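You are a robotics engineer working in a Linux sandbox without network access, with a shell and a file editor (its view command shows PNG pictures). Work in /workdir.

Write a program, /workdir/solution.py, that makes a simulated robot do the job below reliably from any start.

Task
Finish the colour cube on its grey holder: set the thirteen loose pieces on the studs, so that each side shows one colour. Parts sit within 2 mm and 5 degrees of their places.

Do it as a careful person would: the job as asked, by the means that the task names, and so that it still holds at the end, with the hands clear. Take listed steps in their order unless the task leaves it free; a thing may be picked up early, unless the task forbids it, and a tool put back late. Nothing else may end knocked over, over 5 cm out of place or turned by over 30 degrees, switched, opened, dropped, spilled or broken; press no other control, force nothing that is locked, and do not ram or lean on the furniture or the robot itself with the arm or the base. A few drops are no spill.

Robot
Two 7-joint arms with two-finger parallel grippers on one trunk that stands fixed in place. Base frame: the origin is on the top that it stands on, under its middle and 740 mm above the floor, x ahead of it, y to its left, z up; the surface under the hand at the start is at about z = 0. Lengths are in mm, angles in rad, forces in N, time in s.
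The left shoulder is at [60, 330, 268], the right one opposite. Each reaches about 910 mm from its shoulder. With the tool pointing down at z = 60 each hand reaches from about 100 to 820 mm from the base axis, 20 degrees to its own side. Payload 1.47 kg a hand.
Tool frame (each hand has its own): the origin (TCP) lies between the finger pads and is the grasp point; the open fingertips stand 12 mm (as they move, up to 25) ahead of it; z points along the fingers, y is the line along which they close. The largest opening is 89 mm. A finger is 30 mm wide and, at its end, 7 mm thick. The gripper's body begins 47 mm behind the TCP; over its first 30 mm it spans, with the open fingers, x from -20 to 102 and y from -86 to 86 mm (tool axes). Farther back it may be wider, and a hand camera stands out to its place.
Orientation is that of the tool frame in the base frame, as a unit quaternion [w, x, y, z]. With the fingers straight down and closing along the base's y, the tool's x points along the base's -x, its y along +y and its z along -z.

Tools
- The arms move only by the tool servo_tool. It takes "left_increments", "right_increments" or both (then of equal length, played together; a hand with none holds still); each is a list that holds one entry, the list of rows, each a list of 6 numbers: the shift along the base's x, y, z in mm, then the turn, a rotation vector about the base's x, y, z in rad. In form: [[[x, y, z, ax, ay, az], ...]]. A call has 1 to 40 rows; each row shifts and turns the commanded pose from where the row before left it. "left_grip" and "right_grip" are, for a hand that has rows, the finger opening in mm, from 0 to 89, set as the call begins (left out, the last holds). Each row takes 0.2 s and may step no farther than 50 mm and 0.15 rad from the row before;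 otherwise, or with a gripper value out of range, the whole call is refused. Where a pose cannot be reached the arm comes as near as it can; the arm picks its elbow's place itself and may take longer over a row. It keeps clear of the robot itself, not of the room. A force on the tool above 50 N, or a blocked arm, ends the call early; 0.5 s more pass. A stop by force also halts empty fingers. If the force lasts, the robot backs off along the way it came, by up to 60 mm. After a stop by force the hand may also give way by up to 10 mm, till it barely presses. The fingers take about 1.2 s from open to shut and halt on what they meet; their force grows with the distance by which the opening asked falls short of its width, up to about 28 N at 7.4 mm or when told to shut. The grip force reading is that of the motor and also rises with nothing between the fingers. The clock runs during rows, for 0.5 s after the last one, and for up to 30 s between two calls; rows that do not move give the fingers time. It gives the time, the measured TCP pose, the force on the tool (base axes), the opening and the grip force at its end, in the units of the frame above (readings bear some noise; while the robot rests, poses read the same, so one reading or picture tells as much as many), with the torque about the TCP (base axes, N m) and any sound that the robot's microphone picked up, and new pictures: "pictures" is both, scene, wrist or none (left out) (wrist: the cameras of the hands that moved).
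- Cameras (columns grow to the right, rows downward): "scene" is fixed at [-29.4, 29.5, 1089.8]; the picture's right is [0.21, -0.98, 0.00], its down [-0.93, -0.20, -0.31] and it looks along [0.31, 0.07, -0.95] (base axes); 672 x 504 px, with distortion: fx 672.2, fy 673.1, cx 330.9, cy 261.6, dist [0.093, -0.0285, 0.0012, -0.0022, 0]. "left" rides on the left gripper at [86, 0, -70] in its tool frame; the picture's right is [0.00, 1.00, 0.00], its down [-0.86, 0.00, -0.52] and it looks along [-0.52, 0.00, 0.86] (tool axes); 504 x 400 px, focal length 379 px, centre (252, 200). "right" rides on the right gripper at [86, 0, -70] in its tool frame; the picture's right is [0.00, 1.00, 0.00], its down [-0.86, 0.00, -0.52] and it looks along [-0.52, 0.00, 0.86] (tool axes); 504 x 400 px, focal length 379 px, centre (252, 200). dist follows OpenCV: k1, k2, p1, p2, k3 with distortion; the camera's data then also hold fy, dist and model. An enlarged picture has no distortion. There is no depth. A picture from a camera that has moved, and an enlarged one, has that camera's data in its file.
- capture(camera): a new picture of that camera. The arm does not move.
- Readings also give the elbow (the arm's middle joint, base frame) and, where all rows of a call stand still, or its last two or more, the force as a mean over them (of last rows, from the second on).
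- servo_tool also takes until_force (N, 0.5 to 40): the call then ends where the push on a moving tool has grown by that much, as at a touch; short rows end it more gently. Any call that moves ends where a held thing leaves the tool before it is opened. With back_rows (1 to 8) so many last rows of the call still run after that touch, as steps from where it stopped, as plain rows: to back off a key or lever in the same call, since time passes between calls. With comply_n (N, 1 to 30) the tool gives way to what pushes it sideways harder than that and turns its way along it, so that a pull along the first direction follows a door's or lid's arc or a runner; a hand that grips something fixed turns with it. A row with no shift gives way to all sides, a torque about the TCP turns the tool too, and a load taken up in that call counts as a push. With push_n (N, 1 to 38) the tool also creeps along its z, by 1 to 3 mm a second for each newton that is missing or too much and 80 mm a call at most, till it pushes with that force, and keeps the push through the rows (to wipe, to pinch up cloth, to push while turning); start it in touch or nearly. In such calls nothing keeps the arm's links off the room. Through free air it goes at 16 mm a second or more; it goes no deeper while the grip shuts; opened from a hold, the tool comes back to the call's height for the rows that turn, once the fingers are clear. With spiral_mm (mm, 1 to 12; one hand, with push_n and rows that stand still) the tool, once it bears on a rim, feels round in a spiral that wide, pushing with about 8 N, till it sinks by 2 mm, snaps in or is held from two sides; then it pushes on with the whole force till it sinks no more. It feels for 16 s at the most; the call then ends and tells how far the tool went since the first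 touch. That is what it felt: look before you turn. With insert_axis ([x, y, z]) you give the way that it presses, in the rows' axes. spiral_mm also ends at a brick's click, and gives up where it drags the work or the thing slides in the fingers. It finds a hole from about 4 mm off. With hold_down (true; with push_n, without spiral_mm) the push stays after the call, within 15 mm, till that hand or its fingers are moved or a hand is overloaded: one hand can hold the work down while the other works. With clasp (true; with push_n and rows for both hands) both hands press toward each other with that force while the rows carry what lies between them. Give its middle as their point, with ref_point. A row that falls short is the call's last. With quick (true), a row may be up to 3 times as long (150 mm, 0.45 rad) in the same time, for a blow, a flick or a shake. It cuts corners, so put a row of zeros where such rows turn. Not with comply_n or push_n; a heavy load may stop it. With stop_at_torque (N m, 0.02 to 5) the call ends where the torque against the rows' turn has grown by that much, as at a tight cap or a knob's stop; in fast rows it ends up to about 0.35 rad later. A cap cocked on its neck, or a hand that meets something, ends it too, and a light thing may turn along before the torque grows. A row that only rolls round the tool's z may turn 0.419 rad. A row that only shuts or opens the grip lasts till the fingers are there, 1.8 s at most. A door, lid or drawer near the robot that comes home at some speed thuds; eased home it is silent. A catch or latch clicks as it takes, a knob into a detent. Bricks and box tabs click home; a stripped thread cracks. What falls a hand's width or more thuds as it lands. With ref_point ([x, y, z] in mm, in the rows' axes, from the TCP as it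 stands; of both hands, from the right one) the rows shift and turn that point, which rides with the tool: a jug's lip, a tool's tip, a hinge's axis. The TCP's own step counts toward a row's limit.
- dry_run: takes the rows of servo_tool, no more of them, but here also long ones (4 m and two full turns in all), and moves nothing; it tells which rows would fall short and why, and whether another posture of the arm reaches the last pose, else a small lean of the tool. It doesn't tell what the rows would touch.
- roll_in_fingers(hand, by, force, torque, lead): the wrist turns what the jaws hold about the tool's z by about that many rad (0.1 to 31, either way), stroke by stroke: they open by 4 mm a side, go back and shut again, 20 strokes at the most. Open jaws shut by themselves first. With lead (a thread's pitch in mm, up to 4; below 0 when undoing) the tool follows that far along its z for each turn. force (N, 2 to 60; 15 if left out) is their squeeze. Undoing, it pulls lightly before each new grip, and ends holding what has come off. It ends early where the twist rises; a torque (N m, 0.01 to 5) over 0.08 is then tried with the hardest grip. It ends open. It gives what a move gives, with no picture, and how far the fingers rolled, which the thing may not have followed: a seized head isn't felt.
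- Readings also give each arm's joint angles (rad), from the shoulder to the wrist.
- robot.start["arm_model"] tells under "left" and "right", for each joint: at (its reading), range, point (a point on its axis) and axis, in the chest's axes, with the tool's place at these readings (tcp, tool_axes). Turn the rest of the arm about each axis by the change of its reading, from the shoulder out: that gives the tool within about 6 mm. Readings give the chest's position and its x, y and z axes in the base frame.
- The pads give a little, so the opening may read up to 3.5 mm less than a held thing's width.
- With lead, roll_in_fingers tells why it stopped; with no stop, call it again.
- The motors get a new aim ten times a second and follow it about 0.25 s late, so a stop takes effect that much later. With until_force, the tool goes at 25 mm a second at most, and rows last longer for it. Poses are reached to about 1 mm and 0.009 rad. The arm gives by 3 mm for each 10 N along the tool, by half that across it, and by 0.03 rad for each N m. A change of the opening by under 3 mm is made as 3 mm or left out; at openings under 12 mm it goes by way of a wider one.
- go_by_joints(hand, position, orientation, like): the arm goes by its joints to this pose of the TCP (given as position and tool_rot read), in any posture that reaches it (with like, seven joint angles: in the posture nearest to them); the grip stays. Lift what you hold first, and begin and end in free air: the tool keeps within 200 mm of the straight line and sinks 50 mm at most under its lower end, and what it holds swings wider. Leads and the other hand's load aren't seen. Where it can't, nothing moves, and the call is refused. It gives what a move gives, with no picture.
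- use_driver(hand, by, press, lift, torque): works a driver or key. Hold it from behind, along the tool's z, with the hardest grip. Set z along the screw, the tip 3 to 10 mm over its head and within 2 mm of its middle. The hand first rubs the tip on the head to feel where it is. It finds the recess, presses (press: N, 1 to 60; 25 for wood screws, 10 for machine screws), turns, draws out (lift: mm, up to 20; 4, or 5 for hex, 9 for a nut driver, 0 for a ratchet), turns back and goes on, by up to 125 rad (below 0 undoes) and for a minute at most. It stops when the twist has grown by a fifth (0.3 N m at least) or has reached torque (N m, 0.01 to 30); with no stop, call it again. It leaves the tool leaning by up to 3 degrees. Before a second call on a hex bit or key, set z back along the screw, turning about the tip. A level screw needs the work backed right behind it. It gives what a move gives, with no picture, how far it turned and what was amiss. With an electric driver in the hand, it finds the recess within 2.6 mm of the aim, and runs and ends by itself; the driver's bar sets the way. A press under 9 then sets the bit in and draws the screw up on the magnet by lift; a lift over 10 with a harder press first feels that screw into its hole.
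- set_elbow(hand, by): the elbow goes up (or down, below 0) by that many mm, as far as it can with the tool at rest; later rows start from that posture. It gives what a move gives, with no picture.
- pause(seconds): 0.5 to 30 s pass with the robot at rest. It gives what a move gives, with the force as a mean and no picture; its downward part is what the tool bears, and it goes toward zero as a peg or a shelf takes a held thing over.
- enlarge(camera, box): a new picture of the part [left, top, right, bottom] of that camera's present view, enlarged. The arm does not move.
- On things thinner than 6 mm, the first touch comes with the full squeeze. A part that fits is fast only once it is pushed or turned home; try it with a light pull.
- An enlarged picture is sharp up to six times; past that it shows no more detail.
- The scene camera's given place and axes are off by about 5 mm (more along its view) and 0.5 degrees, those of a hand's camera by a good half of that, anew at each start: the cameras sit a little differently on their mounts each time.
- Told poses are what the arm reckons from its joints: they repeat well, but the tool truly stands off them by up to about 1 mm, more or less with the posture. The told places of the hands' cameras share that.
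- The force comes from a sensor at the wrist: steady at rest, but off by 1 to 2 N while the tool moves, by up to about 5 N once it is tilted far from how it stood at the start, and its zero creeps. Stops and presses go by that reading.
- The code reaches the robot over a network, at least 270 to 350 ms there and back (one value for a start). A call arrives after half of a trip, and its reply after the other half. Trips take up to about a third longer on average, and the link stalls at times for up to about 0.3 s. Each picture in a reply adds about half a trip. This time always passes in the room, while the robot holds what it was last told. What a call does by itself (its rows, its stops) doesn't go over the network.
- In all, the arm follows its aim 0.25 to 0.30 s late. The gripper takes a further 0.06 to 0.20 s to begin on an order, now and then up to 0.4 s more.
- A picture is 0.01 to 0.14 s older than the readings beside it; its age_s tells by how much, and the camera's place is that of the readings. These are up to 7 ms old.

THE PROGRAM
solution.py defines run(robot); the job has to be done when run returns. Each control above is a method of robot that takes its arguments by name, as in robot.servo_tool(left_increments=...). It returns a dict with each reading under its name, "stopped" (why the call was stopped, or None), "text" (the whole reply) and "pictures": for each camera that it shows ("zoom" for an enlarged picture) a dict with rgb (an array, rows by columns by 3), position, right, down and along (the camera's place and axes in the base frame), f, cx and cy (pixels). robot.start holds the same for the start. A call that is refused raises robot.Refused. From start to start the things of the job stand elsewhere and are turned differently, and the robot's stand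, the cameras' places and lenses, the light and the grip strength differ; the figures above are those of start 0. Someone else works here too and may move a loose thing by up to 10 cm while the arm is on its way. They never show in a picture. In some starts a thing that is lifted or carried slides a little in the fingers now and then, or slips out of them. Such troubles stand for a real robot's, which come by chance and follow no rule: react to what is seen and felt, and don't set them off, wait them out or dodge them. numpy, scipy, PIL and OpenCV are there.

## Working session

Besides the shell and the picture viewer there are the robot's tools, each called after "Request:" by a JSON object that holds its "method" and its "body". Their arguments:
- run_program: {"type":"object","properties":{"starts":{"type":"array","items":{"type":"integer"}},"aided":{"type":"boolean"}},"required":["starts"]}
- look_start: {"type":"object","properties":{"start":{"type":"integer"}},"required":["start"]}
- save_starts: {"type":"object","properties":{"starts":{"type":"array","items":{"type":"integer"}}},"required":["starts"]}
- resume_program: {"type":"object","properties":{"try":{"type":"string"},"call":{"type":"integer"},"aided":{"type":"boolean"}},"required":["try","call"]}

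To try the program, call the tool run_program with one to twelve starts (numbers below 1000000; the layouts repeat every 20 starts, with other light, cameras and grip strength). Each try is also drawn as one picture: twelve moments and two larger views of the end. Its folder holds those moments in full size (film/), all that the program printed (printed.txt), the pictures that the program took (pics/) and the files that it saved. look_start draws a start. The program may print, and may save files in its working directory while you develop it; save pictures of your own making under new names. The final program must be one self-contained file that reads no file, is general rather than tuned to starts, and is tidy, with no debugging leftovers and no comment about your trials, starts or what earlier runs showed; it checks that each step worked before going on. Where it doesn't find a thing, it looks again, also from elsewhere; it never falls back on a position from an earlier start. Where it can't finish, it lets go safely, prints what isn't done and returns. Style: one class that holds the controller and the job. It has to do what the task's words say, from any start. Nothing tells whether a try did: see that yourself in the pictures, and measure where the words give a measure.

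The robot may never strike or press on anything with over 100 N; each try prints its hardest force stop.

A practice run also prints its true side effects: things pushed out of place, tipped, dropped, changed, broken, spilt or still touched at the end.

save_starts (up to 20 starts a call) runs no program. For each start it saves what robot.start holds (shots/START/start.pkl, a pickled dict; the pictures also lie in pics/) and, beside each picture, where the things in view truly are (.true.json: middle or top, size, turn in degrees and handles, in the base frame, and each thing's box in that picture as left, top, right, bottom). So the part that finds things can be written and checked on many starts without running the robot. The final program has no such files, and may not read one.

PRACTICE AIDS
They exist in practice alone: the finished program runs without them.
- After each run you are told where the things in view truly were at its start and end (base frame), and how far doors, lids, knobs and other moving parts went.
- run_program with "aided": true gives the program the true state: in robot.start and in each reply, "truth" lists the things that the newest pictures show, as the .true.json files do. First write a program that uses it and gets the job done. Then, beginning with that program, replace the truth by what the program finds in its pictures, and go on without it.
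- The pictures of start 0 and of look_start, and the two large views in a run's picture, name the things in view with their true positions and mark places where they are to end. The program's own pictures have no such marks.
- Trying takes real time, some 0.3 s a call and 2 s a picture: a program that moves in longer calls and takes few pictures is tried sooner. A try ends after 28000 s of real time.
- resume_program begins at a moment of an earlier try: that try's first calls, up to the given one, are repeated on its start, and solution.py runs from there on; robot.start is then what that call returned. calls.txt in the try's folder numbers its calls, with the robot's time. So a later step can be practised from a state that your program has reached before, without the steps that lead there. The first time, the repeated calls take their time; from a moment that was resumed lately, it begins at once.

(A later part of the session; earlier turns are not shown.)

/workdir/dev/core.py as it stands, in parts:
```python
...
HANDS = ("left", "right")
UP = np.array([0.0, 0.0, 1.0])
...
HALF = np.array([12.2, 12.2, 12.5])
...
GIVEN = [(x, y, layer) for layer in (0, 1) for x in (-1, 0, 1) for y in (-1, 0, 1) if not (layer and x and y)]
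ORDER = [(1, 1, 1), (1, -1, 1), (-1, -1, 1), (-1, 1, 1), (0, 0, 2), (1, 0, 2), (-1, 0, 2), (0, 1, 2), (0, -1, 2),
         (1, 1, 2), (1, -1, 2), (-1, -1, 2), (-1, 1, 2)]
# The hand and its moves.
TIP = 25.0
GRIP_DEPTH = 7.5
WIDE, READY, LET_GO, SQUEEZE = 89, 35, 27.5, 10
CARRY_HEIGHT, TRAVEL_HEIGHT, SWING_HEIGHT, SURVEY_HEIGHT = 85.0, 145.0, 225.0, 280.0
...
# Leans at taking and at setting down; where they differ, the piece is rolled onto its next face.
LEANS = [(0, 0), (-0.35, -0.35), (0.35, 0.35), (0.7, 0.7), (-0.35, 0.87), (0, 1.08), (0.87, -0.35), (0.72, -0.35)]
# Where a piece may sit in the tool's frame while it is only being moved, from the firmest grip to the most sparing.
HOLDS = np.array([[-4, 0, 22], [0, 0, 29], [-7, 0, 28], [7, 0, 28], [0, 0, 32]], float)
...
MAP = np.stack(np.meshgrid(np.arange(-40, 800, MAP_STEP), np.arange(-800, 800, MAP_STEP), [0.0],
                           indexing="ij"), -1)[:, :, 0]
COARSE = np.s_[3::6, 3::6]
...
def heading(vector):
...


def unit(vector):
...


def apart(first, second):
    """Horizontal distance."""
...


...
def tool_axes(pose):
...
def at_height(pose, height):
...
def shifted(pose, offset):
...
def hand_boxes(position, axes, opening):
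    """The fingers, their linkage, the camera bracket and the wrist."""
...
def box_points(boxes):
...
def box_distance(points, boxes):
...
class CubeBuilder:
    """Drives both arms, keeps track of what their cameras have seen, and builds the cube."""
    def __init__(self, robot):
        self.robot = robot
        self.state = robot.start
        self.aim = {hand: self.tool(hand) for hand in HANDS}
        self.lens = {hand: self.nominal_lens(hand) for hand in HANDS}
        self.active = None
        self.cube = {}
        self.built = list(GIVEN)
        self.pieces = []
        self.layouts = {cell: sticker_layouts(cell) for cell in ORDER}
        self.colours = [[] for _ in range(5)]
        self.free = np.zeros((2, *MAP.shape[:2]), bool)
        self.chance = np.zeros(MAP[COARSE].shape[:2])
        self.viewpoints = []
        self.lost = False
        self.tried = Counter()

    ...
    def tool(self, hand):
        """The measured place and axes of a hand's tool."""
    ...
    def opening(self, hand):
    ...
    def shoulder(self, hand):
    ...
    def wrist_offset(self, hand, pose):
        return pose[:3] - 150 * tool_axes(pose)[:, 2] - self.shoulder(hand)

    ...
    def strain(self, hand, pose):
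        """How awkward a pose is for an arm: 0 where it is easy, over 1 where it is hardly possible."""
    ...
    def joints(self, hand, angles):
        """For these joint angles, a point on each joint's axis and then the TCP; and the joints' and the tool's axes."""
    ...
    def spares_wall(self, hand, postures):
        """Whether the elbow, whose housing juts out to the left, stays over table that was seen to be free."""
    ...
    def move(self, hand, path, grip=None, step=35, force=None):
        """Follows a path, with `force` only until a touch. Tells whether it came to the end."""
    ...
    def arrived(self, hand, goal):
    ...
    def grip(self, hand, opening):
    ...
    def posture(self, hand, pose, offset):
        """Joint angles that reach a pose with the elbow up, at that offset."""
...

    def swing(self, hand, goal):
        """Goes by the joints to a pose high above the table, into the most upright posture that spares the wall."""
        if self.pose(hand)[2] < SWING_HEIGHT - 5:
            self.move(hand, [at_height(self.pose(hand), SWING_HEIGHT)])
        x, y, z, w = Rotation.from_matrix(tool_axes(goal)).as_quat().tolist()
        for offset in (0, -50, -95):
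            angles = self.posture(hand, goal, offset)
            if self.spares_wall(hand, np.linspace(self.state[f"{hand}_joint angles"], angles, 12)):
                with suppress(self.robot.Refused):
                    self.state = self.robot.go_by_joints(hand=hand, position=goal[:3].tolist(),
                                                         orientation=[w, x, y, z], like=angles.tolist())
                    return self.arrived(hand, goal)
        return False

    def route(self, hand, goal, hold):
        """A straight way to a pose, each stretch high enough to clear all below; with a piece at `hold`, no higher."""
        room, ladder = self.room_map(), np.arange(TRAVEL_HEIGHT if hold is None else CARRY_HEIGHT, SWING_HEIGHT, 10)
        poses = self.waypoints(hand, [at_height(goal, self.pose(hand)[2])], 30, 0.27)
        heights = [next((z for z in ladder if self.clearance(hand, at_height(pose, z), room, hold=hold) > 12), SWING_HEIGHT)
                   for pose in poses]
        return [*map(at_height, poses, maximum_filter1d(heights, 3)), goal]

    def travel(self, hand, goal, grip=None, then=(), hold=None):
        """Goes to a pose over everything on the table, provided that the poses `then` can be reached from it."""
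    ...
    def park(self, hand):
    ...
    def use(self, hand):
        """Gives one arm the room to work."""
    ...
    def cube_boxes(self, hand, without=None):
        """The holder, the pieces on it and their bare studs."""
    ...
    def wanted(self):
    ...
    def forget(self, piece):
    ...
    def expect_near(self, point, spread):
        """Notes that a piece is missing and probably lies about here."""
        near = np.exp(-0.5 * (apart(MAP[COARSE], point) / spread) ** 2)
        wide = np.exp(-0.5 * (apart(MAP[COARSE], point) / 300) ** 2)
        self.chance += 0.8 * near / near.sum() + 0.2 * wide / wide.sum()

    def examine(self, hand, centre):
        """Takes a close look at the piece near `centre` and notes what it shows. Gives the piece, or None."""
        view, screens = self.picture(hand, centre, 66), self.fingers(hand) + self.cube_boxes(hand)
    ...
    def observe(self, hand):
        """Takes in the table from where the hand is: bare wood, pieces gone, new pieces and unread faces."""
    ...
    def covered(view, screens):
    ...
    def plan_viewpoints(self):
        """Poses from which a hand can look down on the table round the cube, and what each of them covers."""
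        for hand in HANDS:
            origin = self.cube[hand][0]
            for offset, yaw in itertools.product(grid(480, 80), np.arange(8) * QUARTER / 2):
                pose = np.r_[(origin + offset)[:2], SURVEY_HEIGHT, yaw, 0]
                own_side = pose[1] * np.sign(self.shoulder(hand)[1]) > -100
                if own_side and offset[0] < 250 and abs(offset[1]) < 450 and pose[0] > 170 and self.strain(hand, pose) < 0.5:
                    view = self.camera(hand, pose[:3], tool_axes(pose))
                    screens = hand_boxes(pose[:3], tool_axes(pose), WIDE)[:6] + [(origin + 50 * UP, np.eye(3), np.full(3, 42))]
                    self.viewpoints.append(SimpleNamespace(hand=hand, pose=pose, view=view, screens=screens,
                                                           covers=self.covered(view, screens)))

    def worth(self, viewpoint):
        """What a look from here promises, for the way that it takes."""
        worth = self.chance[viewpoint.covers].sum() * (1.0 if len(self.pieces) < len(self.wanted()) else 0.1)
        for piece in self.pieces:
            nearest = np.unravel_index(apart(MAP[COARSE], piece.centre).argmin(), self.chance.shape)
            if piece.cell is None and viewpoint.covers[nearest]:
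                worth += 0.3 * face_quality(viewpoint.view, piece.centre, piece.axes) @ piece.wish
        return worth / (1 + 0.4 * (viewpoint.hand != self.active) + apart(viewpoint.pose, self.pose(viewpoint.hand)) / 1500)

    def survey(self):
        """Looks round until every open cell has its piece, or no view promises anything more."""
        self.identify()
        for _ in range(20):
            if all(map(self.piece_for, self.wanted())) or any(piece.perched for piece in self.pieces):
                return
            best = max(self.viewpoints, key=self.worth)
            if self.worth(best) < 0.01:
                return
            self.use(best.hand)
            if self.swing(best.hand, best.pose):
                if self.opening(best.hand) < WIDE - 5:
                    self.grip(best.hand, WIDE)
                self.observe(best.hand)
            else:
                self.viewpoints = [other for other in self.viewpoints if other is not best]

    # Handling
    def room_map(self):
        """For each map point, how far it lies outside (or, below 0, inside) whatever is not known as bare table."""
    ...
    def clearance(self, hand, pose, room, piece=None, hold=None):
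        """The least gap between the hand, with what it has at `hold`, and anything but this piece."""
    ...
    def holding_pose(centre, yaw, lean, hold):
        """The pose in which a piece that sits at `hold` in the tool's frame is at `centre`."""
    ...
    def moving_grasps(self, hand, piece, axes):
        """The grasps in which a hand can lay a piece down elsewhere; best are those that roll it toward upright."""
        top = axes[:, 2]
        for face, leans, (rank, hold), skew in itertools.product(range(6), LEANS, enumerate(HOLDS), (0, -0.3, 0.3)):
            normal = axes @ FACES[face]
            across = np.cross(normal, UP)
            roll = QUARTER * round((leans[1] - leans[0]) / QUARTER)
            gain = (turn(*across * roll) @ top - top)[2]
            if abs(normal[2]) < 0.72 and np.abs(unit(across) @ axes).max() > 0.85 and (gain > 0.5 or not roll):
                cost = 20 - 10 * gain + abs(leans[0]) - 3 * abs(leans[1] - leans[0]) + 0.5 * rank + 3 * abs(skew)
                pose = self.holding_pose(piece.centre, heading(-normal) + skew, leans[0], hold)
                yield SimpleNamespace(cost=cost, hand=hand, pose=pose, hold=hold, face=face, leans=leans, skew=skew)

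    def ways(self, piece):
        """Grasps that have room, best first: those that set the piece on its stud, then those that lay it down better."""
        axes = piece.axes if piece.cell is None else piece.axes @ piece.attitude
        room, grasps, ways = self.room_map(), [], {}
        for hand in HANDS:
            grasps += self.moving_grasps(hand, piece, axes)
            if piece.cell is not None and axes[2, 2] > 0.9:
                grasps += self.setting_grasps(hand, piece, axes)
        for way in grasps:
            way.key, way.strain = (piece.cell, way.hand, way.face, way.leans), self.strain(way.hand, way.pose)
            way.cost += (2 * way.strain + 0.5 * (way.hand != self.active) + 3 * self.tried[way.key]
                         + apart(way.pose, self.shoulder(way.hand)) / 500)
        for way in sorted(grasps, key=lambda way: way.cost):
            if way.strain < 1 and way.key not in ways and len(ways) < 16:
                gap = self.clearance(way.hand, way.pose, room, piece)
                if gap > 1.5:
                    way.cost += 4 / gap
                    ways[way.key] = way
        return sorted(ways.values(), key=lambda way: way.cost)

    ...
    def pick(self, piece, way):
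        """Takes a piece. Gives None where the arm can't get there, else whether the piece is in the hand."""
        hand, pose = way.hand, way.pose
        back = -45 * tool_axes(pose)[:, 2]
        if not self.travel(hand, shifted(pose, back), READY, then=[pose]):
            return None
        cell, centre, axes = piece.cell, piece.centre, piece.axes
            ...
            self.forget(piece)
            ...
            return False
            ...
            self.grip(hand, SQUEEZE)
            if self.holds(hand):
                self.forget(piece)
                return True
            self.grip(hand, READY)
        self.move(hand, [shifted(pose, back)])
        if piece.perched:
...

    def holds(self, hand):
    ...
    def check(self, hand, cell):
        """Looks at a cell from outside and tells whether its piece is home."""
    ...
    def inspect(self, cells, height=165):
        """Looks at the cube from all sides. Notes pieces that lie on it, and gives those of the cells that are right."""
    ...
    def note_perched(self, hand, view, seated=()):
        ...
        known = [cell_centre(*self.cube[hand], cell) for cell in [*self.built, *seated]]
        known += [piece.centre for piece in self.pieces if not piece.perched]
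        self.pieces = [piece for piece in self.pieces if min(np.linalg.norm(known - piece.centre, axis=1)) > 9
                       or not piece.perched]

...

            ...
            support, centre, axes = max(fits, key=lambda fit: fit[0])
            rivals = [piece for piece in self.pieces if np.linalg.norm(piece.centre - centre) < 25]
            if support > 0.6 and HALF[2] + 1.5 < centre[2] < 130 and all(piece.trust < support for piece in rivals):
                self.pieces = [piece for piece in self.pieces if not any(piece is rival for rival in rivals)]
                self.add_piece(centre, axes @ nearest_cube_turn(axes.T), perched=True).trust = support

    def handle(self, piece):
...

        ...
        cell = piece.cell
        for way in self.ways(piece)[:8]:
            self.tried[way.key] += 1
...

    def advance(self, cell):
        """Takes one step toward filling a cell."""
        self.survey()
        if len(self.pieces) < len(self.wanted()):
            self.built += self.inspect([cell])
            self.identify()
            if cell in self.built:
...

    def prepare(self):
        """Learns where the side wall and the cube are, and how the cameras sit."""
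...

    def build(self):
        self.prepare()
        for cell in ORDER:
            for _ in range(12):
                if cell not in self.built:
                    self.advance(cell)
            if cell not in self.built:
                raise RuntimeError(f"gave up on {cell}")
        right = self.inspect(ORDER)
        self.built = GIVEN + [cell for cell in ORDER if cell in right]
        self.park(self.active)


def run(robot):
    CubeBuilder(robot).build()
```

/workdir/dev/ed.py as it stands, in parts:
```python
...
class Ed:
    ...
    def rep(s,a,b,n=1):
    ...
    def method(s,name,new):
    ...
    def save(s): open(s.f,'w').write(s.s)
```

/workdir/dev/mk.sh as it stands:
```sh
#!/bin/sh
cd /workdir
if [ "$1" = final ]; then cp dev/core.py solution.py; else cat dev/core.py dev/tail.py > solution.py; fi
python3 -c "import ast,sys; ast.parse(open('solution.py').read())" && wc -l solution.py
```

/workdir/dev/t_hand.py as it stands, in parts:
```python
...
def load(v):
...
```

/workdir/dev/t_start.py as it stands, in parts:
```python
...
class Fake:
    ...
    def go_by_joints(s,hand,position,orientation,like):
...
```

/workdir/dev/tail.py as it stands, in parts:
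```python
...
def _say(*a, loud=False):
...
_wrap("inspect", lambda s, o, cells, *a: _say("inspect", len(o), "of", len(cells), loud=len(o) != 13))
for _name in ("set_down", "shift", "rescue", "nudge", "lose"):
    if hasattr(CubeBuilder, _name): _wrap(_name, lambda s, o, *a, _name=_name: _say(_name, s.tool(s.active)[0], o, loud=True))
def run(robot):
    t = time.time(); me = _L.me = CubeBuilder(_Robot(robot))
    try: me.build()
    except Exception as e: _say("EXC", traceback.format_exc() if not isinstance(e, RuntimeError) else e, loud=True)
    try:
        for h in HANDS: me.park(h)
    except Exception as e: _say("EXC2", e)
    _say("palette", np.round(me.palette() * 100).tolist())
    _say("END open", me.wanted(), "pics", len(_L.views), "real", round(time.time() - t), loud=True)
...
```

```bash
cd /workdir && cat dev/t_ways.py | head -50; ls shots/0 shots/0/pics; python3 - <<'E'
import json,glob,numpy as np
for s in range(20):
    P={}
    for f in glob.glob(f'shots/{s}/pics/*.true.json')+glob.glob(f'shots/{s}/*.true.json'):
        d=json.load(open(f))
        d=d if isinstance(d,list) else d.get('things',d)
        for t in d:
            if 'piece' in t['name']: P[tuple(np.round(t.get('centre',t.get('middle'))[:2]))]=t['name']
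    out=[]
    for p in P:
        dl,dr=np.hypot(p[0]-60,p[1]-330),np.hypot(p[0]-60,p[1]+330)
        if min(dl,dr)<215: out.append((int(p[0]),int(p[1]),int(min(dl,dr))))
    print(s,len(P),out)
E
```

```text
import sys,pickle,time; sys.path.insert(0,'/workdir/dev')
from core import *
S=pickle.load(open('/workdir/shots/0/start.pkl','rb'))
me=CubeBuilder(SimpleNamespace(start=S)); o=np.array([339.,-10,0]); me.cube={h:(o,np.eye(3)) for h in HANDS}; me.free|=apart(MAP,o)<330; me.built+=ORDER[:-1]; me.active='left'
for dirn in ((1,0),(-1,0),(0,1)):
  for gap in (0.5,6,12,20):
    out=[]
    for yaw in (0,10,20,30,45):
        a=np.radians(yaw); c=o+np.r_[np.array(dirn)*(54+gap+12.2*(np.cos(a)+np.sin(a)))+(np.array([30,0]) if dirn[1] else 0),12.5]
        me.pieces=[]; p=me.add_piece(c,turn(z=a)); p.cell=ORDER[-1]; p.attitude=np.eye(3); t=time.time(); w=me.ways(p)
        out.append('none' if not w else f'{w[0].leans} {w[0].hold[::2].astype(int)} {w[0].skew}')
    print(dirn,gap,' | '.join(out),round(time.time()-t,1))
shots/0:
pics
start.pkl

shots/0/pics:
000_left.json
000_left.png
000_left.true.json
000_right.json
000_right.png
000_right.true.json
000_scene.json
000_scene.png
000_scene.true.json
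0 13 [(191, 179, 199), (199, 258, 156)]
1 13 [(175, -422, 147), (202, -199, 193), (191, -291, 136)]
2 13 [(201, 267, 154), (246, 382, 193), (128, 135, 206), (54, 135, 195)]
3 12 []
4 11 []
5 13 []
6 13 []
7 11 []
8 13 [(162, -269, 118)]
9 13 [(194, -336, 134), (86, -163, 169), (188, -242, 155)]
10 13 [(126, 167, 175), (225, -246, 185), (231, 375, 176), (195, 180, 201), (167, 268, 123)]
11 11 [(56, 180, 150)]
12 13 [(211, -233, 179)]
13 13 [(212, -203, 198), (146, -215, 143)]
14 13 [(76, 125, 205)]
15 13 [(243, -401, 196), (258, -279, 204), (193, 214, 176)]
16 13 [(165, -284, 114), (181, 344, 121)]
17 13 [(227, 201, 211), (217, -362, 160), (158, -231, 139)]
18 12 [(188, 177, 199)]
19 12 [(236, 316, 176), (101, -175, 160)]
```

```bash
cd /workdir && python3 - <<'E'
import sys,pickle; sys.path.insert(0,'/workdir/dev')
from core import *
np.set_printoptions(precision=2,suppress=True,linewidth=200)
S=pickle.load(open('/workdir/shots/0/start.pkl','rb'))
for h in HANDS:
    m=S['arm_model'][h]
    for k in m: print(h,k,np.array(m[k]).tolist())
E
grep -n "pick (" runs/012_start16/trace.txt | cut -c1-150; grep -n "pick (" runs/012_start10/trace.txt | cut -c1-150
```

```text
left at [1.31685, -0.79901, -0.5524, 2.19004, -0.38676, 1.66295, -2.26858]
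left range [[-3.05433, 3.05433], [-2.02458, 2.05949], [-3.05433, 3.05433], [-0.05236, 3.15905], [-3.05433, 3.05433], [-1.65806, 3.10669], [-3.05433, 3.05433]]
left point [[60.0, 330.0, 0.0], [60.0, 330.0, 0.0], [7.2, 533.2, 204.4], [41.7, 510.0, 236.4], [279.0, 272.5, 339.4], [279.0, 272.5, 339.4], [327.8, 214.2, 242.4]]
left axis [[0.0, 0.0, -1.0], [0.9679, 0.2513, 0.0], [0.1801, -0.6937, -0.6974], [0.732, 0.5681, -0.3761], [-0.6396, 0.7632, -0.092], [0.7665, 0.6423, -0.0004], [0.0004, 0.0003, 1.0]]
left slides [False, False, False, False, False, False, False]
left tcp [327.7, 214.2, 92.6]
left tool_axes [[-1.0, 0.0003, 0.0004], [0.0003, 1.0, -0.0003], [-0.0004, -0.0003, -1.0]]
right at [0.89256, -0.30543, -0.22759, 2.07869, -0.07278, 1.36118, -2.4569]
right range [[-3.05433, 3.05433], [-2.02458, 2.05949], [-3.05433, 3.05433], [-0.05236, 3.15905], [-3.05433, 3.05433], [-1.65806, 3.10669], [-3.05433, 3.05433]]
right point [[60.0, -330.0, 0.0], [60.0, -330.0, 0.0], [4.7, -398.6, 279.5], [44.5, -368.1, 294.9], [318.8, -148.8, 299.3], [318.8, -148.8, 299.3], [377.6, -100.7, 202.3]]
right axis [[0.0, 0.0, 1.0], [-0.7787, 0.6274, 0.0], [-0.1887, -0.2342, 0.9537], [-0.6236, 0.7788, 0.0679], [0.7546, 0.6224, -0.2079], [-0.6368, 0.771, -0.0033], [0.0023, -0.0024, -1.0]]
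right slides [False, False, False, False, False, False, False]
right tcp [378.0, -101.0, 52.5]
right tool_axes [[-1.0, -0.0056, -0.0023], [-0.0056, 1.0, -0.0024], [0.0023, -0.0024, -1.0]]
108:[108 179] pick ((1, 1, 1), 'left', 0, None) [268.8 139.2  42.3] True
160:[148 255] pick (None, 'left', 2, (0.35, 0.35)) [282.6 195.4  33.2] True
194:[178 319] pick ((1, 1, 1), 'right', 1, None) [309.1 170.4  41.5] True
216:[198 351] pick ((1, -1, 1), 'right', 3, None) [214.6 142.6  41.8] True
238:[218 387] pick ((-1, -1, 1), 'right', 3, None) [ 391.9 -329.3   41.9] True
263:[241 431] pick ((-1, 1, 1), 'left', 1, None) [406.7 191.6  42. ] True
288:[264 476] pick ((0, 0, 2), 'right', 2, None) [ 351.3 -210.5   42.1] True
311:[285 510] pick ((1, 0, 2), 'right', 1, None) [370.9  83.6  41.8] True
334:[305 535] pick ((-1, 0, 2), 'left', 0, None) [ 163.3 -281.9   42.1] None
339:[309 535] pick ((-1, 0, 2), 'left', 2, None) [ 163.3 -281.9   42.1] None
343:[312 541] pick ((-1, 0, 2), 'left', 1, None) [ 165.4 -285.3   42.1] None
350:[319 555] pick ((-1, 0, 2), 'right', 1, (-0.35, -0.35)) [ 175.1 -279.4   31.4] True
369:[337 588] pick ((-1, 0, 2), 'right', 2, None) [ 330.8 -186.6   41.9] True
391:[357 619] pick ((0, 1, 2), 'right', 1, None) [ 418.9 -239.    41.7] True
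420:[380 663] pick ((0, 1, 2), 'right', 0, None) [ 334.7 -132.5   41.5] True
443:[401 699] pick ((0, -1, 2), 'right', 3, None) [ 263.7 -124.    42. ] True
465:[421 729] pick ((1, 1, 2), 'right', 1, None) [231.2  49.7  42. ] True
489:[443 767] pick ((1, -1, 2), 'left', 0, None) [481.2 108.2  42. ] True
511:[463 800] pick ((-1, -1, 2), 'left', 2, None) [459.6 -51.9  41.6] True
534:[483 830] pick ((-1, 1, 2), 'right', 3, None) [180.6 342.4  42. ] None
539:[487 830] pick ((-1, 1, 2), 'right', 0, None) [180.6 342.4  42. ] None
546:[494 845] pick ((-1, 1, 2), 'left', 3, (-0.35, -0.35)) [191.8 343.5  31.3] True
564:[511 877] pick ((-1, 1, 2), 'left', 2, None) [332.4 173.1  42. ] True
109:[108 191] pick ((1, 1, 1), 'right', 1, None) [123.4 165.5  42.5] None
115:[110 194] pick ((1, 1, 1), 'left', 1, None) [123.4 165.5  42.5] None
120:[110 194] pick ((1, 1, 1), 'left', 0, None) [123.4 165.5  42.5] None
125:[114 200] pick ((1, 1, 1), 'right', 0, None) [123.4 165.5  42.5] None
130:[118 200] pick ((1, 1, 1), 'right', 3, None) [123.4 165.5  42.5] None
135:[122 200] pick ((1, 1, 1), 'right', 2, None) [123.4 165.5  42.5] None
141:[123 208] pick ((1, 1, 1), 'left', 3, None) [123.4 165.5  42.5] None
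149:[131 228] pick ((1, 1, 1), 'right', 3, (0, 0)) [119.6 164.1  34.5] True
167:[148 267] pick ((1, 1, 1), 'right', 0, None) [ 308.2 -142.7   42.2] True
189:[168 301] pick ((1, -1, 1), 'right', 3, None) [ 393.4 -170.3   42.4] True
211:[188 336] pick ((-1, -1, 1), 'right', 2, None) [142.5  59.5  42. ] True
233:[208 376] pick ((-1, 1, 1), 'right', 1, None) [274.6 136.2  42. ] True
255:[228 411] pick ((0, 0, 2), 'right', 3, None) [224.   27.6  41.7] True
289:[257 461] pick ((1, 0, 2), 'left', 2, None) [412.8 249.5  42.1] True
311:[277 503] pick ((-1, 0, 2), 'left', 0, None) [ 225.7 -241.8   41.5] True
337:[300 549] pick ((0, 1, 2), 'right', 1, None) [ 329.6 -255.8   41.8] True
360:[319 584] pick ((0, 1, 2), 'left', 1, None) [ 330.6 -119.3   41.9] True
382:[339 620] pick ((0, -1, 2), 'left', 3, None) [233.8 373.4  41.9] True
409:[363 663] pick ((1, 1, 2), 'right', 1, None) [194.3 181.5  42.2] True
433:[384 692] pick ((1, -1, 2), 'right', 3, None) [165.2 266.   42. ] None
438:[388 692] pick ((1, -1, 2), 'right', 0, None) [165.2 266.   42. ] None
442:[391 698] pick ((1, -1, 2), 'right', 2, None) [165.2 266.   42. ] None
447:[395 698] pick ((1, -1, 2), 'right', 3, (0.35, 0.35)) [165.6 262.3  34. ] None
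455:[403 713] pick ((1, -1, 2), 'right', 3, (0.7, 0.7)) [166.3 255.   31.4] True
477:[424 758] pick ((1, -1, 2), 'left', 3, None) [ 329.8 -141.7   42.2] True
498:[441 791] pick ((1, -1, 2), 'left', 2, None) [340.2 -61.1  42.2] True
521:[462 834] pick ((1, -1, 2), 'left', 1, None) [329.8 219.1  42.3] True
543:[482 874] pick ((-1, -1, 2), 'left', 2, None) [224.2 -88.4  41.8] True
568:[505 916] pick ((-1, 1, 2), 'left', 0, None) [463.2   3.7  41.4] True
591:[525 955] pick ((-1, 1, 2), 'left', 1, None) [331.7 221.2  42.1] True
609:[540 983] pick ((-1, 1, 2), 'right', 1, None) [323.7 161.3  42.3] True
634:[560 1018] pick ((-1, 1, 2), 'right', 2, None) [324.8 -74.2  42.3] True
```

View /workdir/runs/013_start8/film.png

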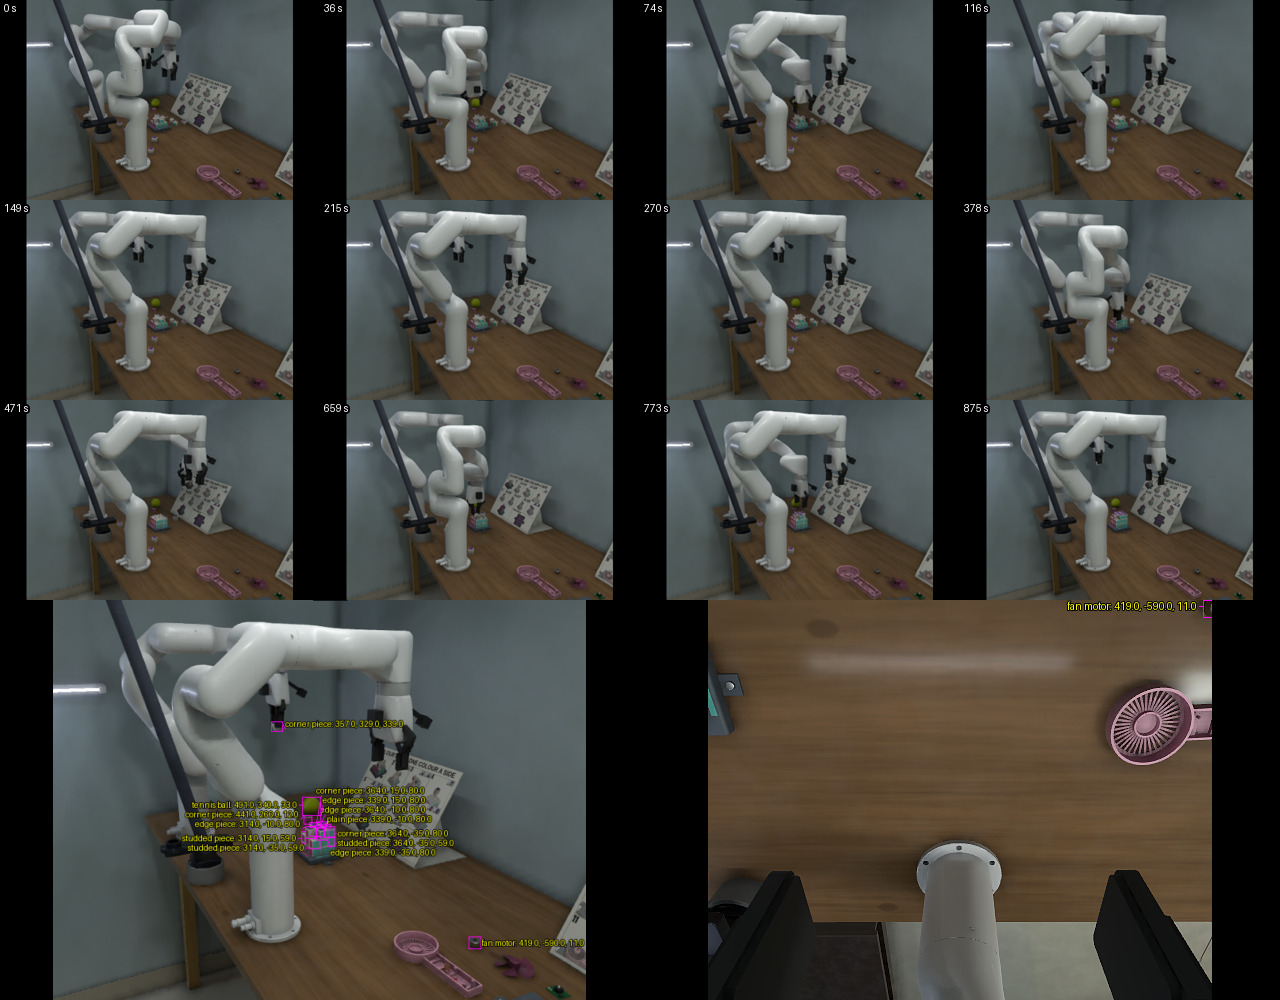

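```bash
cd /workdir && cat > dev/t_park.py <<'E'
import sys,pickle; sys.path.insert(0,'/workdir/dev')
from core import *
np.set_printoptions(precision=2,suppress=True,linewidth=200)
moves,free,st=pickle.load(open('/workdir/runs/013_start9/moves.pkl','rb'))
S=pickle.load(open('/workdir/shots/9/start.pkl','rb'))
me=CubeBuilder(SimpleNamespace(start=S)); me.free=free
def reach(a):
    p,x=me.joints('left',a); return p[3,1]+150*x[3,1]+50*np.linalg.norm(x[3,::2])
last=[m for m in moves if m['hand']=='left'][-1]; a0=np.array(last['after']); print(a0, reach(a0))
for goal in ([360,330,360,np.pi,0],[460,198,360,np.pi,0],[420,300,360,np.pi,0],[360,330,420,np.pi,0]):
  for off in (0,-50,-95,-140):
    a=me.posture('left',np.array(goal,float),off); print(goal[:3],off,a,np.round([reach(x) for x in np.linspace(a0,a,8)]))
print([ (m['who'][1],round(reach(m['after']))) for m in moves if m['hand']=='left' and m['name']=='go_by_joints'])
E
python3 dev/t_park.py
```

```text
[ 1.16 -0.29  0.02  2.19  0.    1.24 -1.96] 465.32513199014215
[360, 330, 360] 0 [ 0.   -0.6   0.    2.2   0.    1.54  0.  ] [465. 492. 511. 523. 526. 519. 504. 480.]
[360, 330, 360] -50 [-0.31 -0.61  0.21  2.2   0.12  1.55 -0.14] [465. 492. 509. 514. 508. 491. 464. 437.]
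[360, 330, 360] -95 [-0.58 -0.66  0.38  2.19  0.23  1.58 -0.27] [465. 493. 508. 508. 492. 464. 429. 394.]
[360, 330, 360] -140 [-0.83 -0.74  0.53  2.18  0.35  1.63 -0.41] [465. 495. 508. 501. 475. 435. 392. 345.]
[460, 198, 360] 0 [ 0.32 -0.19 -0.    1.87  0.    1.47  0.32] [465. 473. 480. 485. 488. 490. 490. 489.]
[460, 198, 360] -50 [-0.45 -0.25  0.66  1.86  0.15  1.48  0.18] [465. 473. 476. 474. 469. 462. 453. 444.]
[460, 198, 360] -95 [-0.86 -0.39  0.96  1.86  0.31  1.52  0.04] [465. 476. 478. 471. 456. 437. 416. 397.]
[460, 198, 360] -140 [-1.11 -0.56  1.06  1.84  0.48  1.59 -0.11] [465. 482. 484. 471. 444. 409. 374. 345.]
[420, 300, 360] 0 [ 0.08 -0.39  0.    2.05  0.    1.48  0.08] [465. 483. 497. 506. 510. 508. 501. 489.]
[420, 300, 360] -50 [-0.37 -0.42  0.35  2.04  0.14  1.5  -0.06] [465. 483. 494. 497. 492. 479. 461. 442.]
[420, 300, 360] -95 [-0.71 -0.5   0.59  2.04  0.27  1.53 -0.19] [465. 485. 494. 491. 476. 452. 425. 399.]
[420, 300, 360] -140 [-0.99 -0.62  0.76  2.03  0.41  1.59 -0.33] [465. 489. 496. 485. 459. 423. 386. 350.]
[360, 330, 420] 0 [ 0.   -0.54  0.    1.98  0.    1.7   0.  ] [465. 490. 508. 519. 521. 516. 502. 480.]
[360, 330, 420] -50 [-0.35 -0.56  0.22  1.98  0.12  1.71 -0.15] [465. 490. 506. 511. 504. 487. 461. 438.]
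[360, 330, 420] -95 [-0.65 -0.61  0.4   1.98  0.23  1.74 -0.28] [465. 492. 505. 504. 487. 458. 427. 394.]
[360, 330, 420] -140 [-0.93 -0.7   0.54  1.96  0.34  1.79 -0.43] [465. 494. 506. 497. 468. 429. 388. 343.]
[('park', 448), ('park', 440), ('survey', 450), ('survey', 428), ('park', 448), ('park', 439), ('survey', 433), ('survey', 449), ('survey', 435), ('park', 441), ('park', 441), ('survey', 431), ('survey', 431), ('survey', 431), ('survey', 431), ('survey', 431), ('survey', 431), ('survey', 431), ('travel', 322), ('survey', 428), ('survey', 428), ('survey', 465), ('survey', 465), ('survey', 465), ('survey', 465), ('survey', 465), ('survey', 465), ('survey', 465), ('survey', 465), ('survey', 465), ('survey', 465), ('survey', 465), ('survey', 465), ('survey', 465), ('survey', 465), ('survey', 465), ('survey', 465)]
```

```bash
cd /workdir && grep -A70 "STOP" runs/013_start12/trace.txt | cut -c1-220 | head -80; echo;  grep -A40 "STOP" runs/013_start3/trace.txt | grep -v "   fit" | cut -c1-200 | head -30
```

```text
[290 498] STOP ['move', 'travel', 'place'] [343.3, -91.5, 133.5] stopped in row 9 (right hand): the held thing left the tool; the comma
[290 498] place (0, 1, 2) False
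[291 498]    move/lose/handle right [343.5, -91.5, 145.5] o 9.5 F [0.4, 0.2, 0.2]  
[291 498] lose [343.5 -91.5 145.5] None
[292 500]    move/swing/survey right [342.7, -91.7, 224.8] o 9.5 F [0.2, 0.2, -0.3]  
[293 503]    swing/survey/advance right [419.4, -170.5, 279.7] o 9.5 F [0.3, 0.0, 0.2]  
[294 506]    grip/survey/advance right [419.2, -170.1, 280.6] o 88.7 F [0.3, 0.1, 0.1]  
[295 506]    wall 604.0
[296 506]   examine [ 319.7 -143.9   12.5] [ 320.2 -143.9   12.5] ,,,.,K 1.0 edge [-0.2  0.9 -0.5] yaw 40.0 tilt 90
[296 506] observed 6 known 4 of 6 chance 1.1
[297 511]    swing/survey/advance right [339.6, 70.1, 280.2] o 88.7 F [0.3, -0.1, 0.3]  
[298 511]    wall 604.0
[299 511]   examine [ 320.2 -143.9   12.5] [ 320.4 -144.1   12.5] .,.,,.,KK 0.94 edge [-0.4  1.1 -0.5] yaw 40.0 tilt 90
[300 511]   perched [504.8   5.  124.4] tilt 49.32 q 0.74 edge [-140.8  -15.   -44.4] yaw -90.0 tilt 0
[300 511]   examine [549.6 -98.6  12.5] NONE q 0.35 corn [-93.6 -40.4  -0.5] yaw -48.0 tilt 0
[300 511] observed 7 known 0 of 6 chance 0.95
[302 519]    move/travel/pick right [501.2, 6.2, 191.2] o 35.4 F [0.4, 0.0, 0.1]  
[303 520]    move/pick/handle right [501.4, 6.3, 169.2] o 35.4 F [0.3, 0.1, 0.3]  
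[304 522]    move/pick/handle right [501.2, 6.2, 146.2] o 35.4 F [0.5, 0.0, 0.3]  
[305 524]    grip/pick/handle right [501.2, 6.2, 146.1] o 9.9 F [0.4, 0.2, 0.3]  
[306 526]    grip/pick/handle right [501.2, 6.2, 146.0] o 35.4 F [0.4, 0.0, 0.1]  
[307 527]    move/pick/handle right [501.0, 5.7, 191.0] o 35.4 F [0.3, 0.0, 0.1]  
[307 527] pick (None, 'right', 2, (0, 0)) [500.9   6.1 146.4] False [-4.  0. 22.] 0
[308 528]    move/swing/park right [501.2, 5.7, 224.9] o 35.4 F [0.3, 0.1, 0.1]  
[309 532]    swing/park/use right [360.2, -329.8, 360.2] o 35.4 F [0.4, 0.0, 0.4]  
[311 541]    move/travel/pick left [318.6, -146.4, 79.0] o 34.7 F [0.1, 0.1, -0.3]  
[312 541]   examine [ 320.4 -144.1   12.5] [ 318.  -143.    11.9] .,.,U,.,KKK 1.0 edge [ 2.  -0.   0.1] yaw 40.0 tilt 90
[313 543]    move/pick/handle left [316.0, -145.9, 56.8] o 34.7 F [0.1, 0.5, -0.8]  
[314 545]    move/pick/handle left [316.7, -145.9, 33.9] o 34.7 F [0.1, 0.4, -0.1]  
[315 547]    grip/pick/handle left [316.4, -145.7, 33.6] o 24.5 F [0.2, 0.7, 0.1]  
[315 547] pick ((0, 1, 2), 'left', 4, (0, 1.08)) [ 317.3 -146.7   34.5] True [-4.  0. 22.] 0
[315 547] EXC there is no free place to lay a piece down
[316 549]    move/swing/park left [316.2, -145.1, 224.7] o 24.5 F [0.4, 0.2, -0.5]  
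[317 552]    swing/park/run left [359.8, 330.1, 360.1] o 24.5 F [0.1, 0.3, -0.3]  
[318 553]    swing/park/run right [360.2, -329.9, 360.2] o 35.4 F [0.5, -0.1, 0.5]  
[318 553] palette [[-62.0, -72.0, 10.0], [-131.0, 9.0, -6.0], [-39.0, -30.0, -91.0], [-24.0, 61.0, 48.0], [-69.0, 20.0, -102.0], [0.0, 0.0, 0.0]]
[318 553] END open [(0, 1, 2), (0, -1, 2), (1, 1, 2), (1, -1, 2), (-1, -1, 2), (-1, 1, 2)] pics 109 real 727

[295 491] STOP ['move', 'travel', 'place'] [362.0, -73.6, 144.2] stopped in row 8 (right hand): the held thing left the tool; the comma
[295 491] place (0, 1, 2) False
[296 492]    move/lose/handle right [361.7, -73.6, 145.0] o 8.8 F [0.0, -0.2, 0.1]  
[296 492] lose [361.7 -73.6 145. ] None
[297 493]    move/swing/survey right [361.5, -74.0, 224.6] o 8.8 F [0.1, -0.2, -0.1]  
[298 495]    swing/survey/advance right [258.5, -89.8, 280.0] o 8.8 F [0.2, 0.1, 0.4]  
[299 497]    grip/survey/advance right [258.4, -89.7, 279.9] o 88.8 F [0.5, -0.2, 0.0]  
[300 497]    wall 600.0
[301 497]   examine [ 368.1 -105.3   12.4] [ 368.1 -105.    12.4] ,.,,,U 0.87 edge [ 0.9 -0.  -0.4] yaw -112.0 tilt 0
[302 497]   examine [  24.  -296.7   12.5] NONE q 0.46 corn [328.    0.7  -0.5] yaw -107.0 tilt 0
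[302 497] observed 6 known 5 of 6 chance 1.68
[303 504]    swing/survey/advance right [499.1, -330.4, 279.6] o 88.8 F [0.2, -0.2, 0.1]  
[304 504]    wall 600.0
[305 504]   examine [ 368.1 -105.    12.4] [ 368.2 -104.    12.2] ,.,.,.,UU 1.0 edge [ 0.8 -1.  -0.2] yaw -112.0 tilt 0
[306 504]   examine [ 520.2 -261.    12.5] NONE q 0.5 corn [-85.2  58.   -0.5] yaw -58.0 tilt 0
[307 504]   examine [ 528.8 -123.5   12.5] NONE q 0.37 corn [-93.8 -79.5  -0.5] yaw -58.0 tilt 0
[308 504]   examine [ 524.3 -194.6   12.5] NONE q 0.39 corn [-89.3  -8.4  -0.5] yaw -58.0 tilt 0
[309 504]   examine [536.1   2.9  12.5] NONE q 0.37 corn [-125.1  -28.9   -0.5] yaw 21.0 tilt 0
[310 504]   examine [540.4  73.2  12.5] NONE q 0.44 corn [-127.4   69.8   -0.5] yaw 48.0 tilt 0
[310 504] observed 6 known 5 of 6 chance 1.51
[311 514]    swing/survey/advance right [258.0, 70.3, 279.8] o 88.8 F [0.3, -0.2, 0.4]  
[312 514]    wall 600.0
[313 514]   examine [ 368.2 -104.    12.2] [ 369.4 -105.3   12. ] K,..,.,.,UUU 1.0 edge [-0.4  0.3 -0. ] yaw -112.0 tilt 0
[313 514] observed 6 known 6 of 6 chance 1.26
[314 518]    swing/park/use right [359.8, -330.0, 360.0] o 88.8 F [0.2, -0.2, 0.0]  
[316 524]    move/travel/pick left [369.9, -102.2, 86.9] o 34.7 F [-0.5, 0.1, 0.1]  
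[317 524]   examine [ 369.4 -105.3   12. ] [ 368.4 -105.8   12.2] K,..,..,.,UUUU 1.0 edge [ 0.6  0.8 -0.2] yaw -112.0 tilt 0
[318 526]    move/pick/handle left [369.9, -103.3, 65.7] o 34.7 F [-0.3, 0.2, 0.5]  
[319 528]    move/pick/handle left [369.2, -102.7, 42.4] o 34.7 F [-0.4, 0.3, 0.1]  
[320 530]    grip/pick/handle left [369.2, -102.7, 42.4] o 24.3 F [-0.2, 0.0, 0.3]  
```

```bash
cd /workdir && python3 - <<'E'
import sys; sys.path.insert(0,'dev')
from ed import Ed
e=Ed()
e.rep("LEANS = [(0, 0), (-0.35, -0.35), (0.35, 0.35), (0.7, 0.7), (-0.35, 0.87), (0, 1.08), (0.87, -0.35), (0.72, -0.35)]",
"""LEANS = [(0, 0), (-0.35, -0.35), (0.35, 0.35), (-0.55, -0.55), (0.7, 0.7),
         (-0.35, 0.87), (0, 1.08), (0.87, -0.35), (0.72, -0.35)]""")
e.rep("TIP = 25.0\n","TIP, WRIST = 25.0, 247.0\n")
e.rep("return pose[:3] - 150 * tool_axes(pose)[:, 2] - self.shoulder(hand)","return pose[:3] - WRIST * tool_axes(pose)[:, 2] - self.shoulder(hand)")
e.method("swing",'''
    def swing(self, hand, goal):
        """Goes by the joints to a pose high above the table, into the most upright posture that spares the wall."""
        if self.pose(hand)[2] < SWING_HEIGHT - 5 and not self.move(hand, [at_height(self.pose(hand), SWING_HEIGHT)]):
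            self.move(hand, [at_height(shifted(self.pose(hand), [100, 0, 0]), SWING_HEIGHT)])
        tucked = self.pose(hand), self.posture(hand, self.pose(hand), -110)
        ends = [(goal, self.posture(hand, goal, offset)) for offset in (0, -50, -95)]
        plans = []
        for legs in [[end] for end in ends] + [[tucked, end] for end in ends]:
            stops = np.array([self.state[f"{hand}_joint angles"], *(angles for _, angles in legs)])
            if self.spares_wall(hand, np.linspace(stops[:-1], stops[1:], 12, axis=1).reshape(-1, 7)):
                plans.append(legs)
        for legs in plans[:2]:
            with suppress(self.robot.Refused):
                for pose, angles in legs:
                    x, y, z, w = Rotation.from_matrix(tool_axes(pose)).as_quat().tolist()
                    self.state = self.robot.go_by_joints(hand=hand, position=pose[:3].tolist(),
                                                         orientation=[w, x, y, z], like=angles.tolist())
                    if not self.arrived(hand, pose):
                        return False
                return True
        return False
''')
e.rep("""        self.chance += 0.8 * near / near.sum() + 0.2 * wide / wide.sum()
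""","""        self.chance += 0.8 * near / near.sum() + 0.2 * wide / wide.sum()
        for viewpoint in self.viewpoints:
            viewpoint.novelty = 1.0
""")
e.rep("""                    self.viewpoints.append(SimpleNamespace(hand=hand, pose=pose, view=view, screens=screens,
                                                           covers=self.covered(view, screens)))""",
"""                    self.viewpoints.append(SimpleNamespace(hand=hand, pose=pose, view=view, novelty=1.0,
                                                           covers=self.covered(view, screens)))""")
e.rep("""        return worth / (1 + 0.4 * (viewpoint.hand != self.active) + apart(viewpoint.pose, self.pose(viewpoint.hand)) / 1500)
""","""        effort = 1 + 0.4 * (viewpoint.hand != self.active) + apart(viewpoint.pose, self.pose(viewpoint.hand)) / 1500
        return viewpoint.novelty * worth / effort
""")
e.rep("""            self.use(best.hand)
            if self.swing(best.hand, best.pose):
                if self.opening(best.hand) < WIDE - 5:
                    self.grip(best.hand, WIDE)
                self.observe(best.hand)
            else:
                self.viewpoints = [other for other in self.viewpoints if other is not best]
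""","""            self.use(best.hand)
            if self.swing(best.hand, best.pose):
                if self.opening(best.hand) < WIDE - 5:
                    self.grip(best.hand, WIDE)
                self.observe(best.hand)
            best.novelty = 0.0
""")
e.rep("""            way.cost += (2 * way.strain + 0.5 * (way.hand != self.active) + 3 * self.tried[way.key]
                         + apart(way.pose, self.shoulder(way.hand)) / 500)
""","""            own, other = (apart(way.pose, self.shoulder(way.hand) * [1, side, 1]) for side in (1, -1))
            way.cost += (2 * way.strain + own / 500 + max(0, 200 - other) / 25 + 0.5 * (way.hand != self.active)
                         + 3 * self.tried[way.key])
""")
e.rep("""            rivals = [piece for piece in self.pieces if np.linalg.norm(piece.centre - centre) < 25]
            if support > 0.6 and HALF[2] + 1.5 < centre[2] < 130 and all(piece.trust < support for piece in rivals):
""","""            rivals = [piece for piece in self.pieces if np.linalg.norm(piece.centre - centre) < 22]
            borne = HALF[2] + 1.5 < centre[2] < 23 or 8 < box_distance(centre[None], bearers)[0] < 23
            if support > 0.6 and borne and all(piece.trust < support for piece in rivals):
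""")
e.rep("""        known += [piece.centre for piece in self.pieces if not piece.perched]
""","""        known += [piece.centre for piece in self.pieces if not piece.perched]
        bearers = self.cube_boxes(hand) + [(centre, np.eye(3), HALF) for centre in known]
""")
e.save()
E
python3 - <<'E'
import sys; sys.path.insert(0,'/workdir/dev')
from core import *
for l0,l1 in LEANS:
    r=l1-l0; h=12.5*(abs(np.cos(r))+abs(np.sin(r)))-(0.5 if r else 0)
    out=[]
    for hold in HOLDS:
        z=[]
        for lean,hh in ((l0,12.5),(l1,h)):
            p=CubeBuilder.holding_pose(np.array([0,0,hh]),0,lean,hold)
            z.append(round(box_points(hand_boxes(p[:3],tool_axes(p),READY))[:,2].min(),1))
        out.append(tuple(map(float,z)))
    print((l0,l1),round(h,1),out)
E
```

```text
(0, 0) 12.5 [(9.9, 9.9), (16.8, 16.8), (15.8, 15.8), (15.8, 15.8), (19.8, 19.8)]
(-0.35, -0.35) 12.5 [(3.5, 3.5), (11.4, 11.4), (8.1, 8.1), (12.9, 12.9), (14.3, 14.3)]
(0.35, 0.35) 12.5 [(6.2, 6.2), (11.4, 11.4), (12.9, 12.9), (8.1, 8.1), (14.3, 14.3)]
(-0.55, -0.55) 12.5 [(0.3, 0.3), (8.4, 8.4), (3.9, 3.9), (11.2, 11.2), (10.9, 10.9)]
(0.7, 0.7) 12.5 [(3.4, 3.4), (6.2, 6.2), (9.9, 9.9), (0.9, 0.9), (8.5, 8.5)]
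(-0.35, 0.87) 15.5 [(3.5, 5.4), (11.4, 6.9), (8.1, 11.6), (12.9, 0.9), (14.3, 8.8)]
(0, 1.08) 16.4 [(9.9, 5.5), (16.8, 5.2), (15.8, 10.9), (15.8, -1.4), (19.8, 6.7)]
(0.87, -0.35) 15.5 [(2.4, 6.5), (3.8, 14.5), (8.5, 11.1), (-2.2, 15.9), (5.8, 17.3)]
(0.72, -0.35) 16.5 [(3.3, 7.5), (5.9, 15.4), (9.7, 12.1), (0.5, 16.9), (8.1, 18.2)]
```

```bash
cd /workdir && python3 - <<'E'
import sys; sys.path.insert(0,'dev')
from ed import Ed
e=Ed()
e.rep("""            if abs(normal[2]) < 0.72 and np.abs(unit(across) @ axes).max() > 0.85 and (gain > 0.5 or not roll):
""","""            useful = not roll or gain > 0.5 and hold[0] <= 0
            if useful and abs(normal[2]) < 0.72 and np.abs(unit(across) @ axes).max() > 0.85:
""")
e.method("set_down",'''
    def laying_poses(self, way):
        """Poses in which the piece in the hand touches down on a free part of the table, handiest first."""
        hand, (taken, laid) = way.hand, way.leans or (0, 0)
        room, origin = self.room_map(), self.cube[hand][0]
        spots = MAP[COARSE].reshape(-1, 3) + HALF[2] * (np.cos(laid - taken) + abs(np.sin(laid - taken))) * UP
        free = np.min([room[COARSE].ravel(), apart(spots, origin) - 75,
                       *(apart(spots, piece.centre) - 17 for piece in self.pieces)], 0)
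        handy = origin + [0, 170 * np.sign(self.shoulder(hand)[1]), 0]
        for spot in spots[np.argsort(apart(spots, handy) / 6 - np.minimum(free, 70))[:30]]:
            for twist in (0, 0.7, -0.7, 1.4, -1.4, 2.1, -2.1):
                pose = self.holding_pose(spot, heading(spot - self.shoulder(hand)) + np.pi + twist, laid, way.hold)
                if self.strain(hand, pose) < 0.8 and self.clearance(hand, pose, room) > 2:
                    yield pose

    def set_down(self, way):
        """Lays the piece in the hand on the table, or back where it was. Tells whether it stayed in the hand so long."""
        hand = way.hand
        for pose in [*itertools.islice(self.laying_poses(way), 12), way.pose]:
            if self.holds(hand) and self.travel(hand, shifted(pose, 20 * UP), then=[pose], hold=way.hold):
                self.move(hand, [shifted(pose, -6 * UP)], step=1.5, force=3)
                if self.holds(hand):
                    spot = self.tool(hand)[0] + tool_axes(pose) @ way.hold
                    self.grip(hand, READY)
                    self.move(hand, [shifted(self.pose(hand), -45 * tool_axes(pose)[:, 2])], step=10)
                    if self.examine(hand, np.r_[spot[:2], HALF[2]]) is None:
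                        self.expect_near(spot, 30)
                    return True
        if self.holds(hand):
            raise RuntimeError("the arm finds no way to lay its piece down")
        return False
''')
e.rep("for way in self.ways(piece)[:8]:","for way in self.ways(piece)[:12]:")
e.rep("""        if len(self.pieces) < len(self.wanted()):
            self.built += self.inspect([cell])
""","""        if self.lost and sum(not piece.perched for piece in self.pieces) < len(self.wanted()):
            self.built += self.inspect([cell])
""")
e.rep("""            if self.holds(hand):
                self.forget(piece)
                return True
""","""            if self.holds(hand):
                self.forget(piece)
                self.grasp = way
                return True
""")
e.rep("""        self.active = None
        self.cube = {}
""","""        self.active = None
        self.grasp = None
        self.cube = {}
""")
e.method("build",'''
    def build(self):
        """Fills the cells from the bottom up, and once more those that the last look round doesn't bear out."""
        self.prepare()
        for _ in range(2):
            for x, y, layer in self.wanted():
                for _ in range(12):
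                    if (x, y, layer) not in self.built and (x, y, layer - 1) in self.built:
                        self.advance((x, y, layer))
            placed = [cell for cell in ORDER if cell in self.built]
            right = self.inspect(placed)
            right |= {cell for cell in placed if cell not in right and self.check(self.active, cell)}
            self.built = GIVEN + list(right)
            if not self.wanted():
                return
            self.lost = True

    def withdraw(self):
        """Lays down what a hand still holds and takes the hands clear."""
        if self.grasp is not None and self.holds(self.grasp.hand):
            with suppress(RuntimeError, self.robot.Refused):
                self.set_down(self.grasp)
        if self.active is not None:
            with suppress(RuntimeError, self.robot.Refused):
                self.park(self.active)

    def run(self):
        try:
            self.build()
        except (RuntimeError, self.robot.Refused) as error:
            print(f"Stopped early: {error}.")
        self.withdraw()
        print(f"Not done: the cells (x, y, layer) {self.wanted()}." if self.wanted() else "The cube is finished.")
''')
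e.rep("    CubeBuilder(robot).build()","    CubeBuilder(robot).run()")
e.save()
t=open('dev/tail.py').read()
t=t.replace("""    try: me.build()
    except Exception as e: _say("EXC", traceback.format_exc() if not isinstance(e, RuntimeError) else e, loud=True)
    try:
        for h in HANDS: me.park(h)
    except Exception as e: _say("EXC2", e)
""","""    try: me.run()
    except Exception as e: _say("EXC", traceback.format_exc(), loud=True)
""")
open('dev/tail.py','w').write(t)
E
sh dev/mk.sh; cat runs/013_start12/calls.txt | sed -n 285,296p | cut -c1-200
```

```text
1392 solution.py
285 489.2 s enlarge
286 490.6 s servo_tool
287 492.4 s servo_tool
288 494.5 s servo_tool
289 495.1 s dry_run
290 497.5 s servo_tool
291 498.5 s servo_tool
292 500.1 s servo_tool
293 503.0 s go_by_joints
294 505.9 s servo_tool
295 506.2 s capture
296 507.0 s enlarge
```

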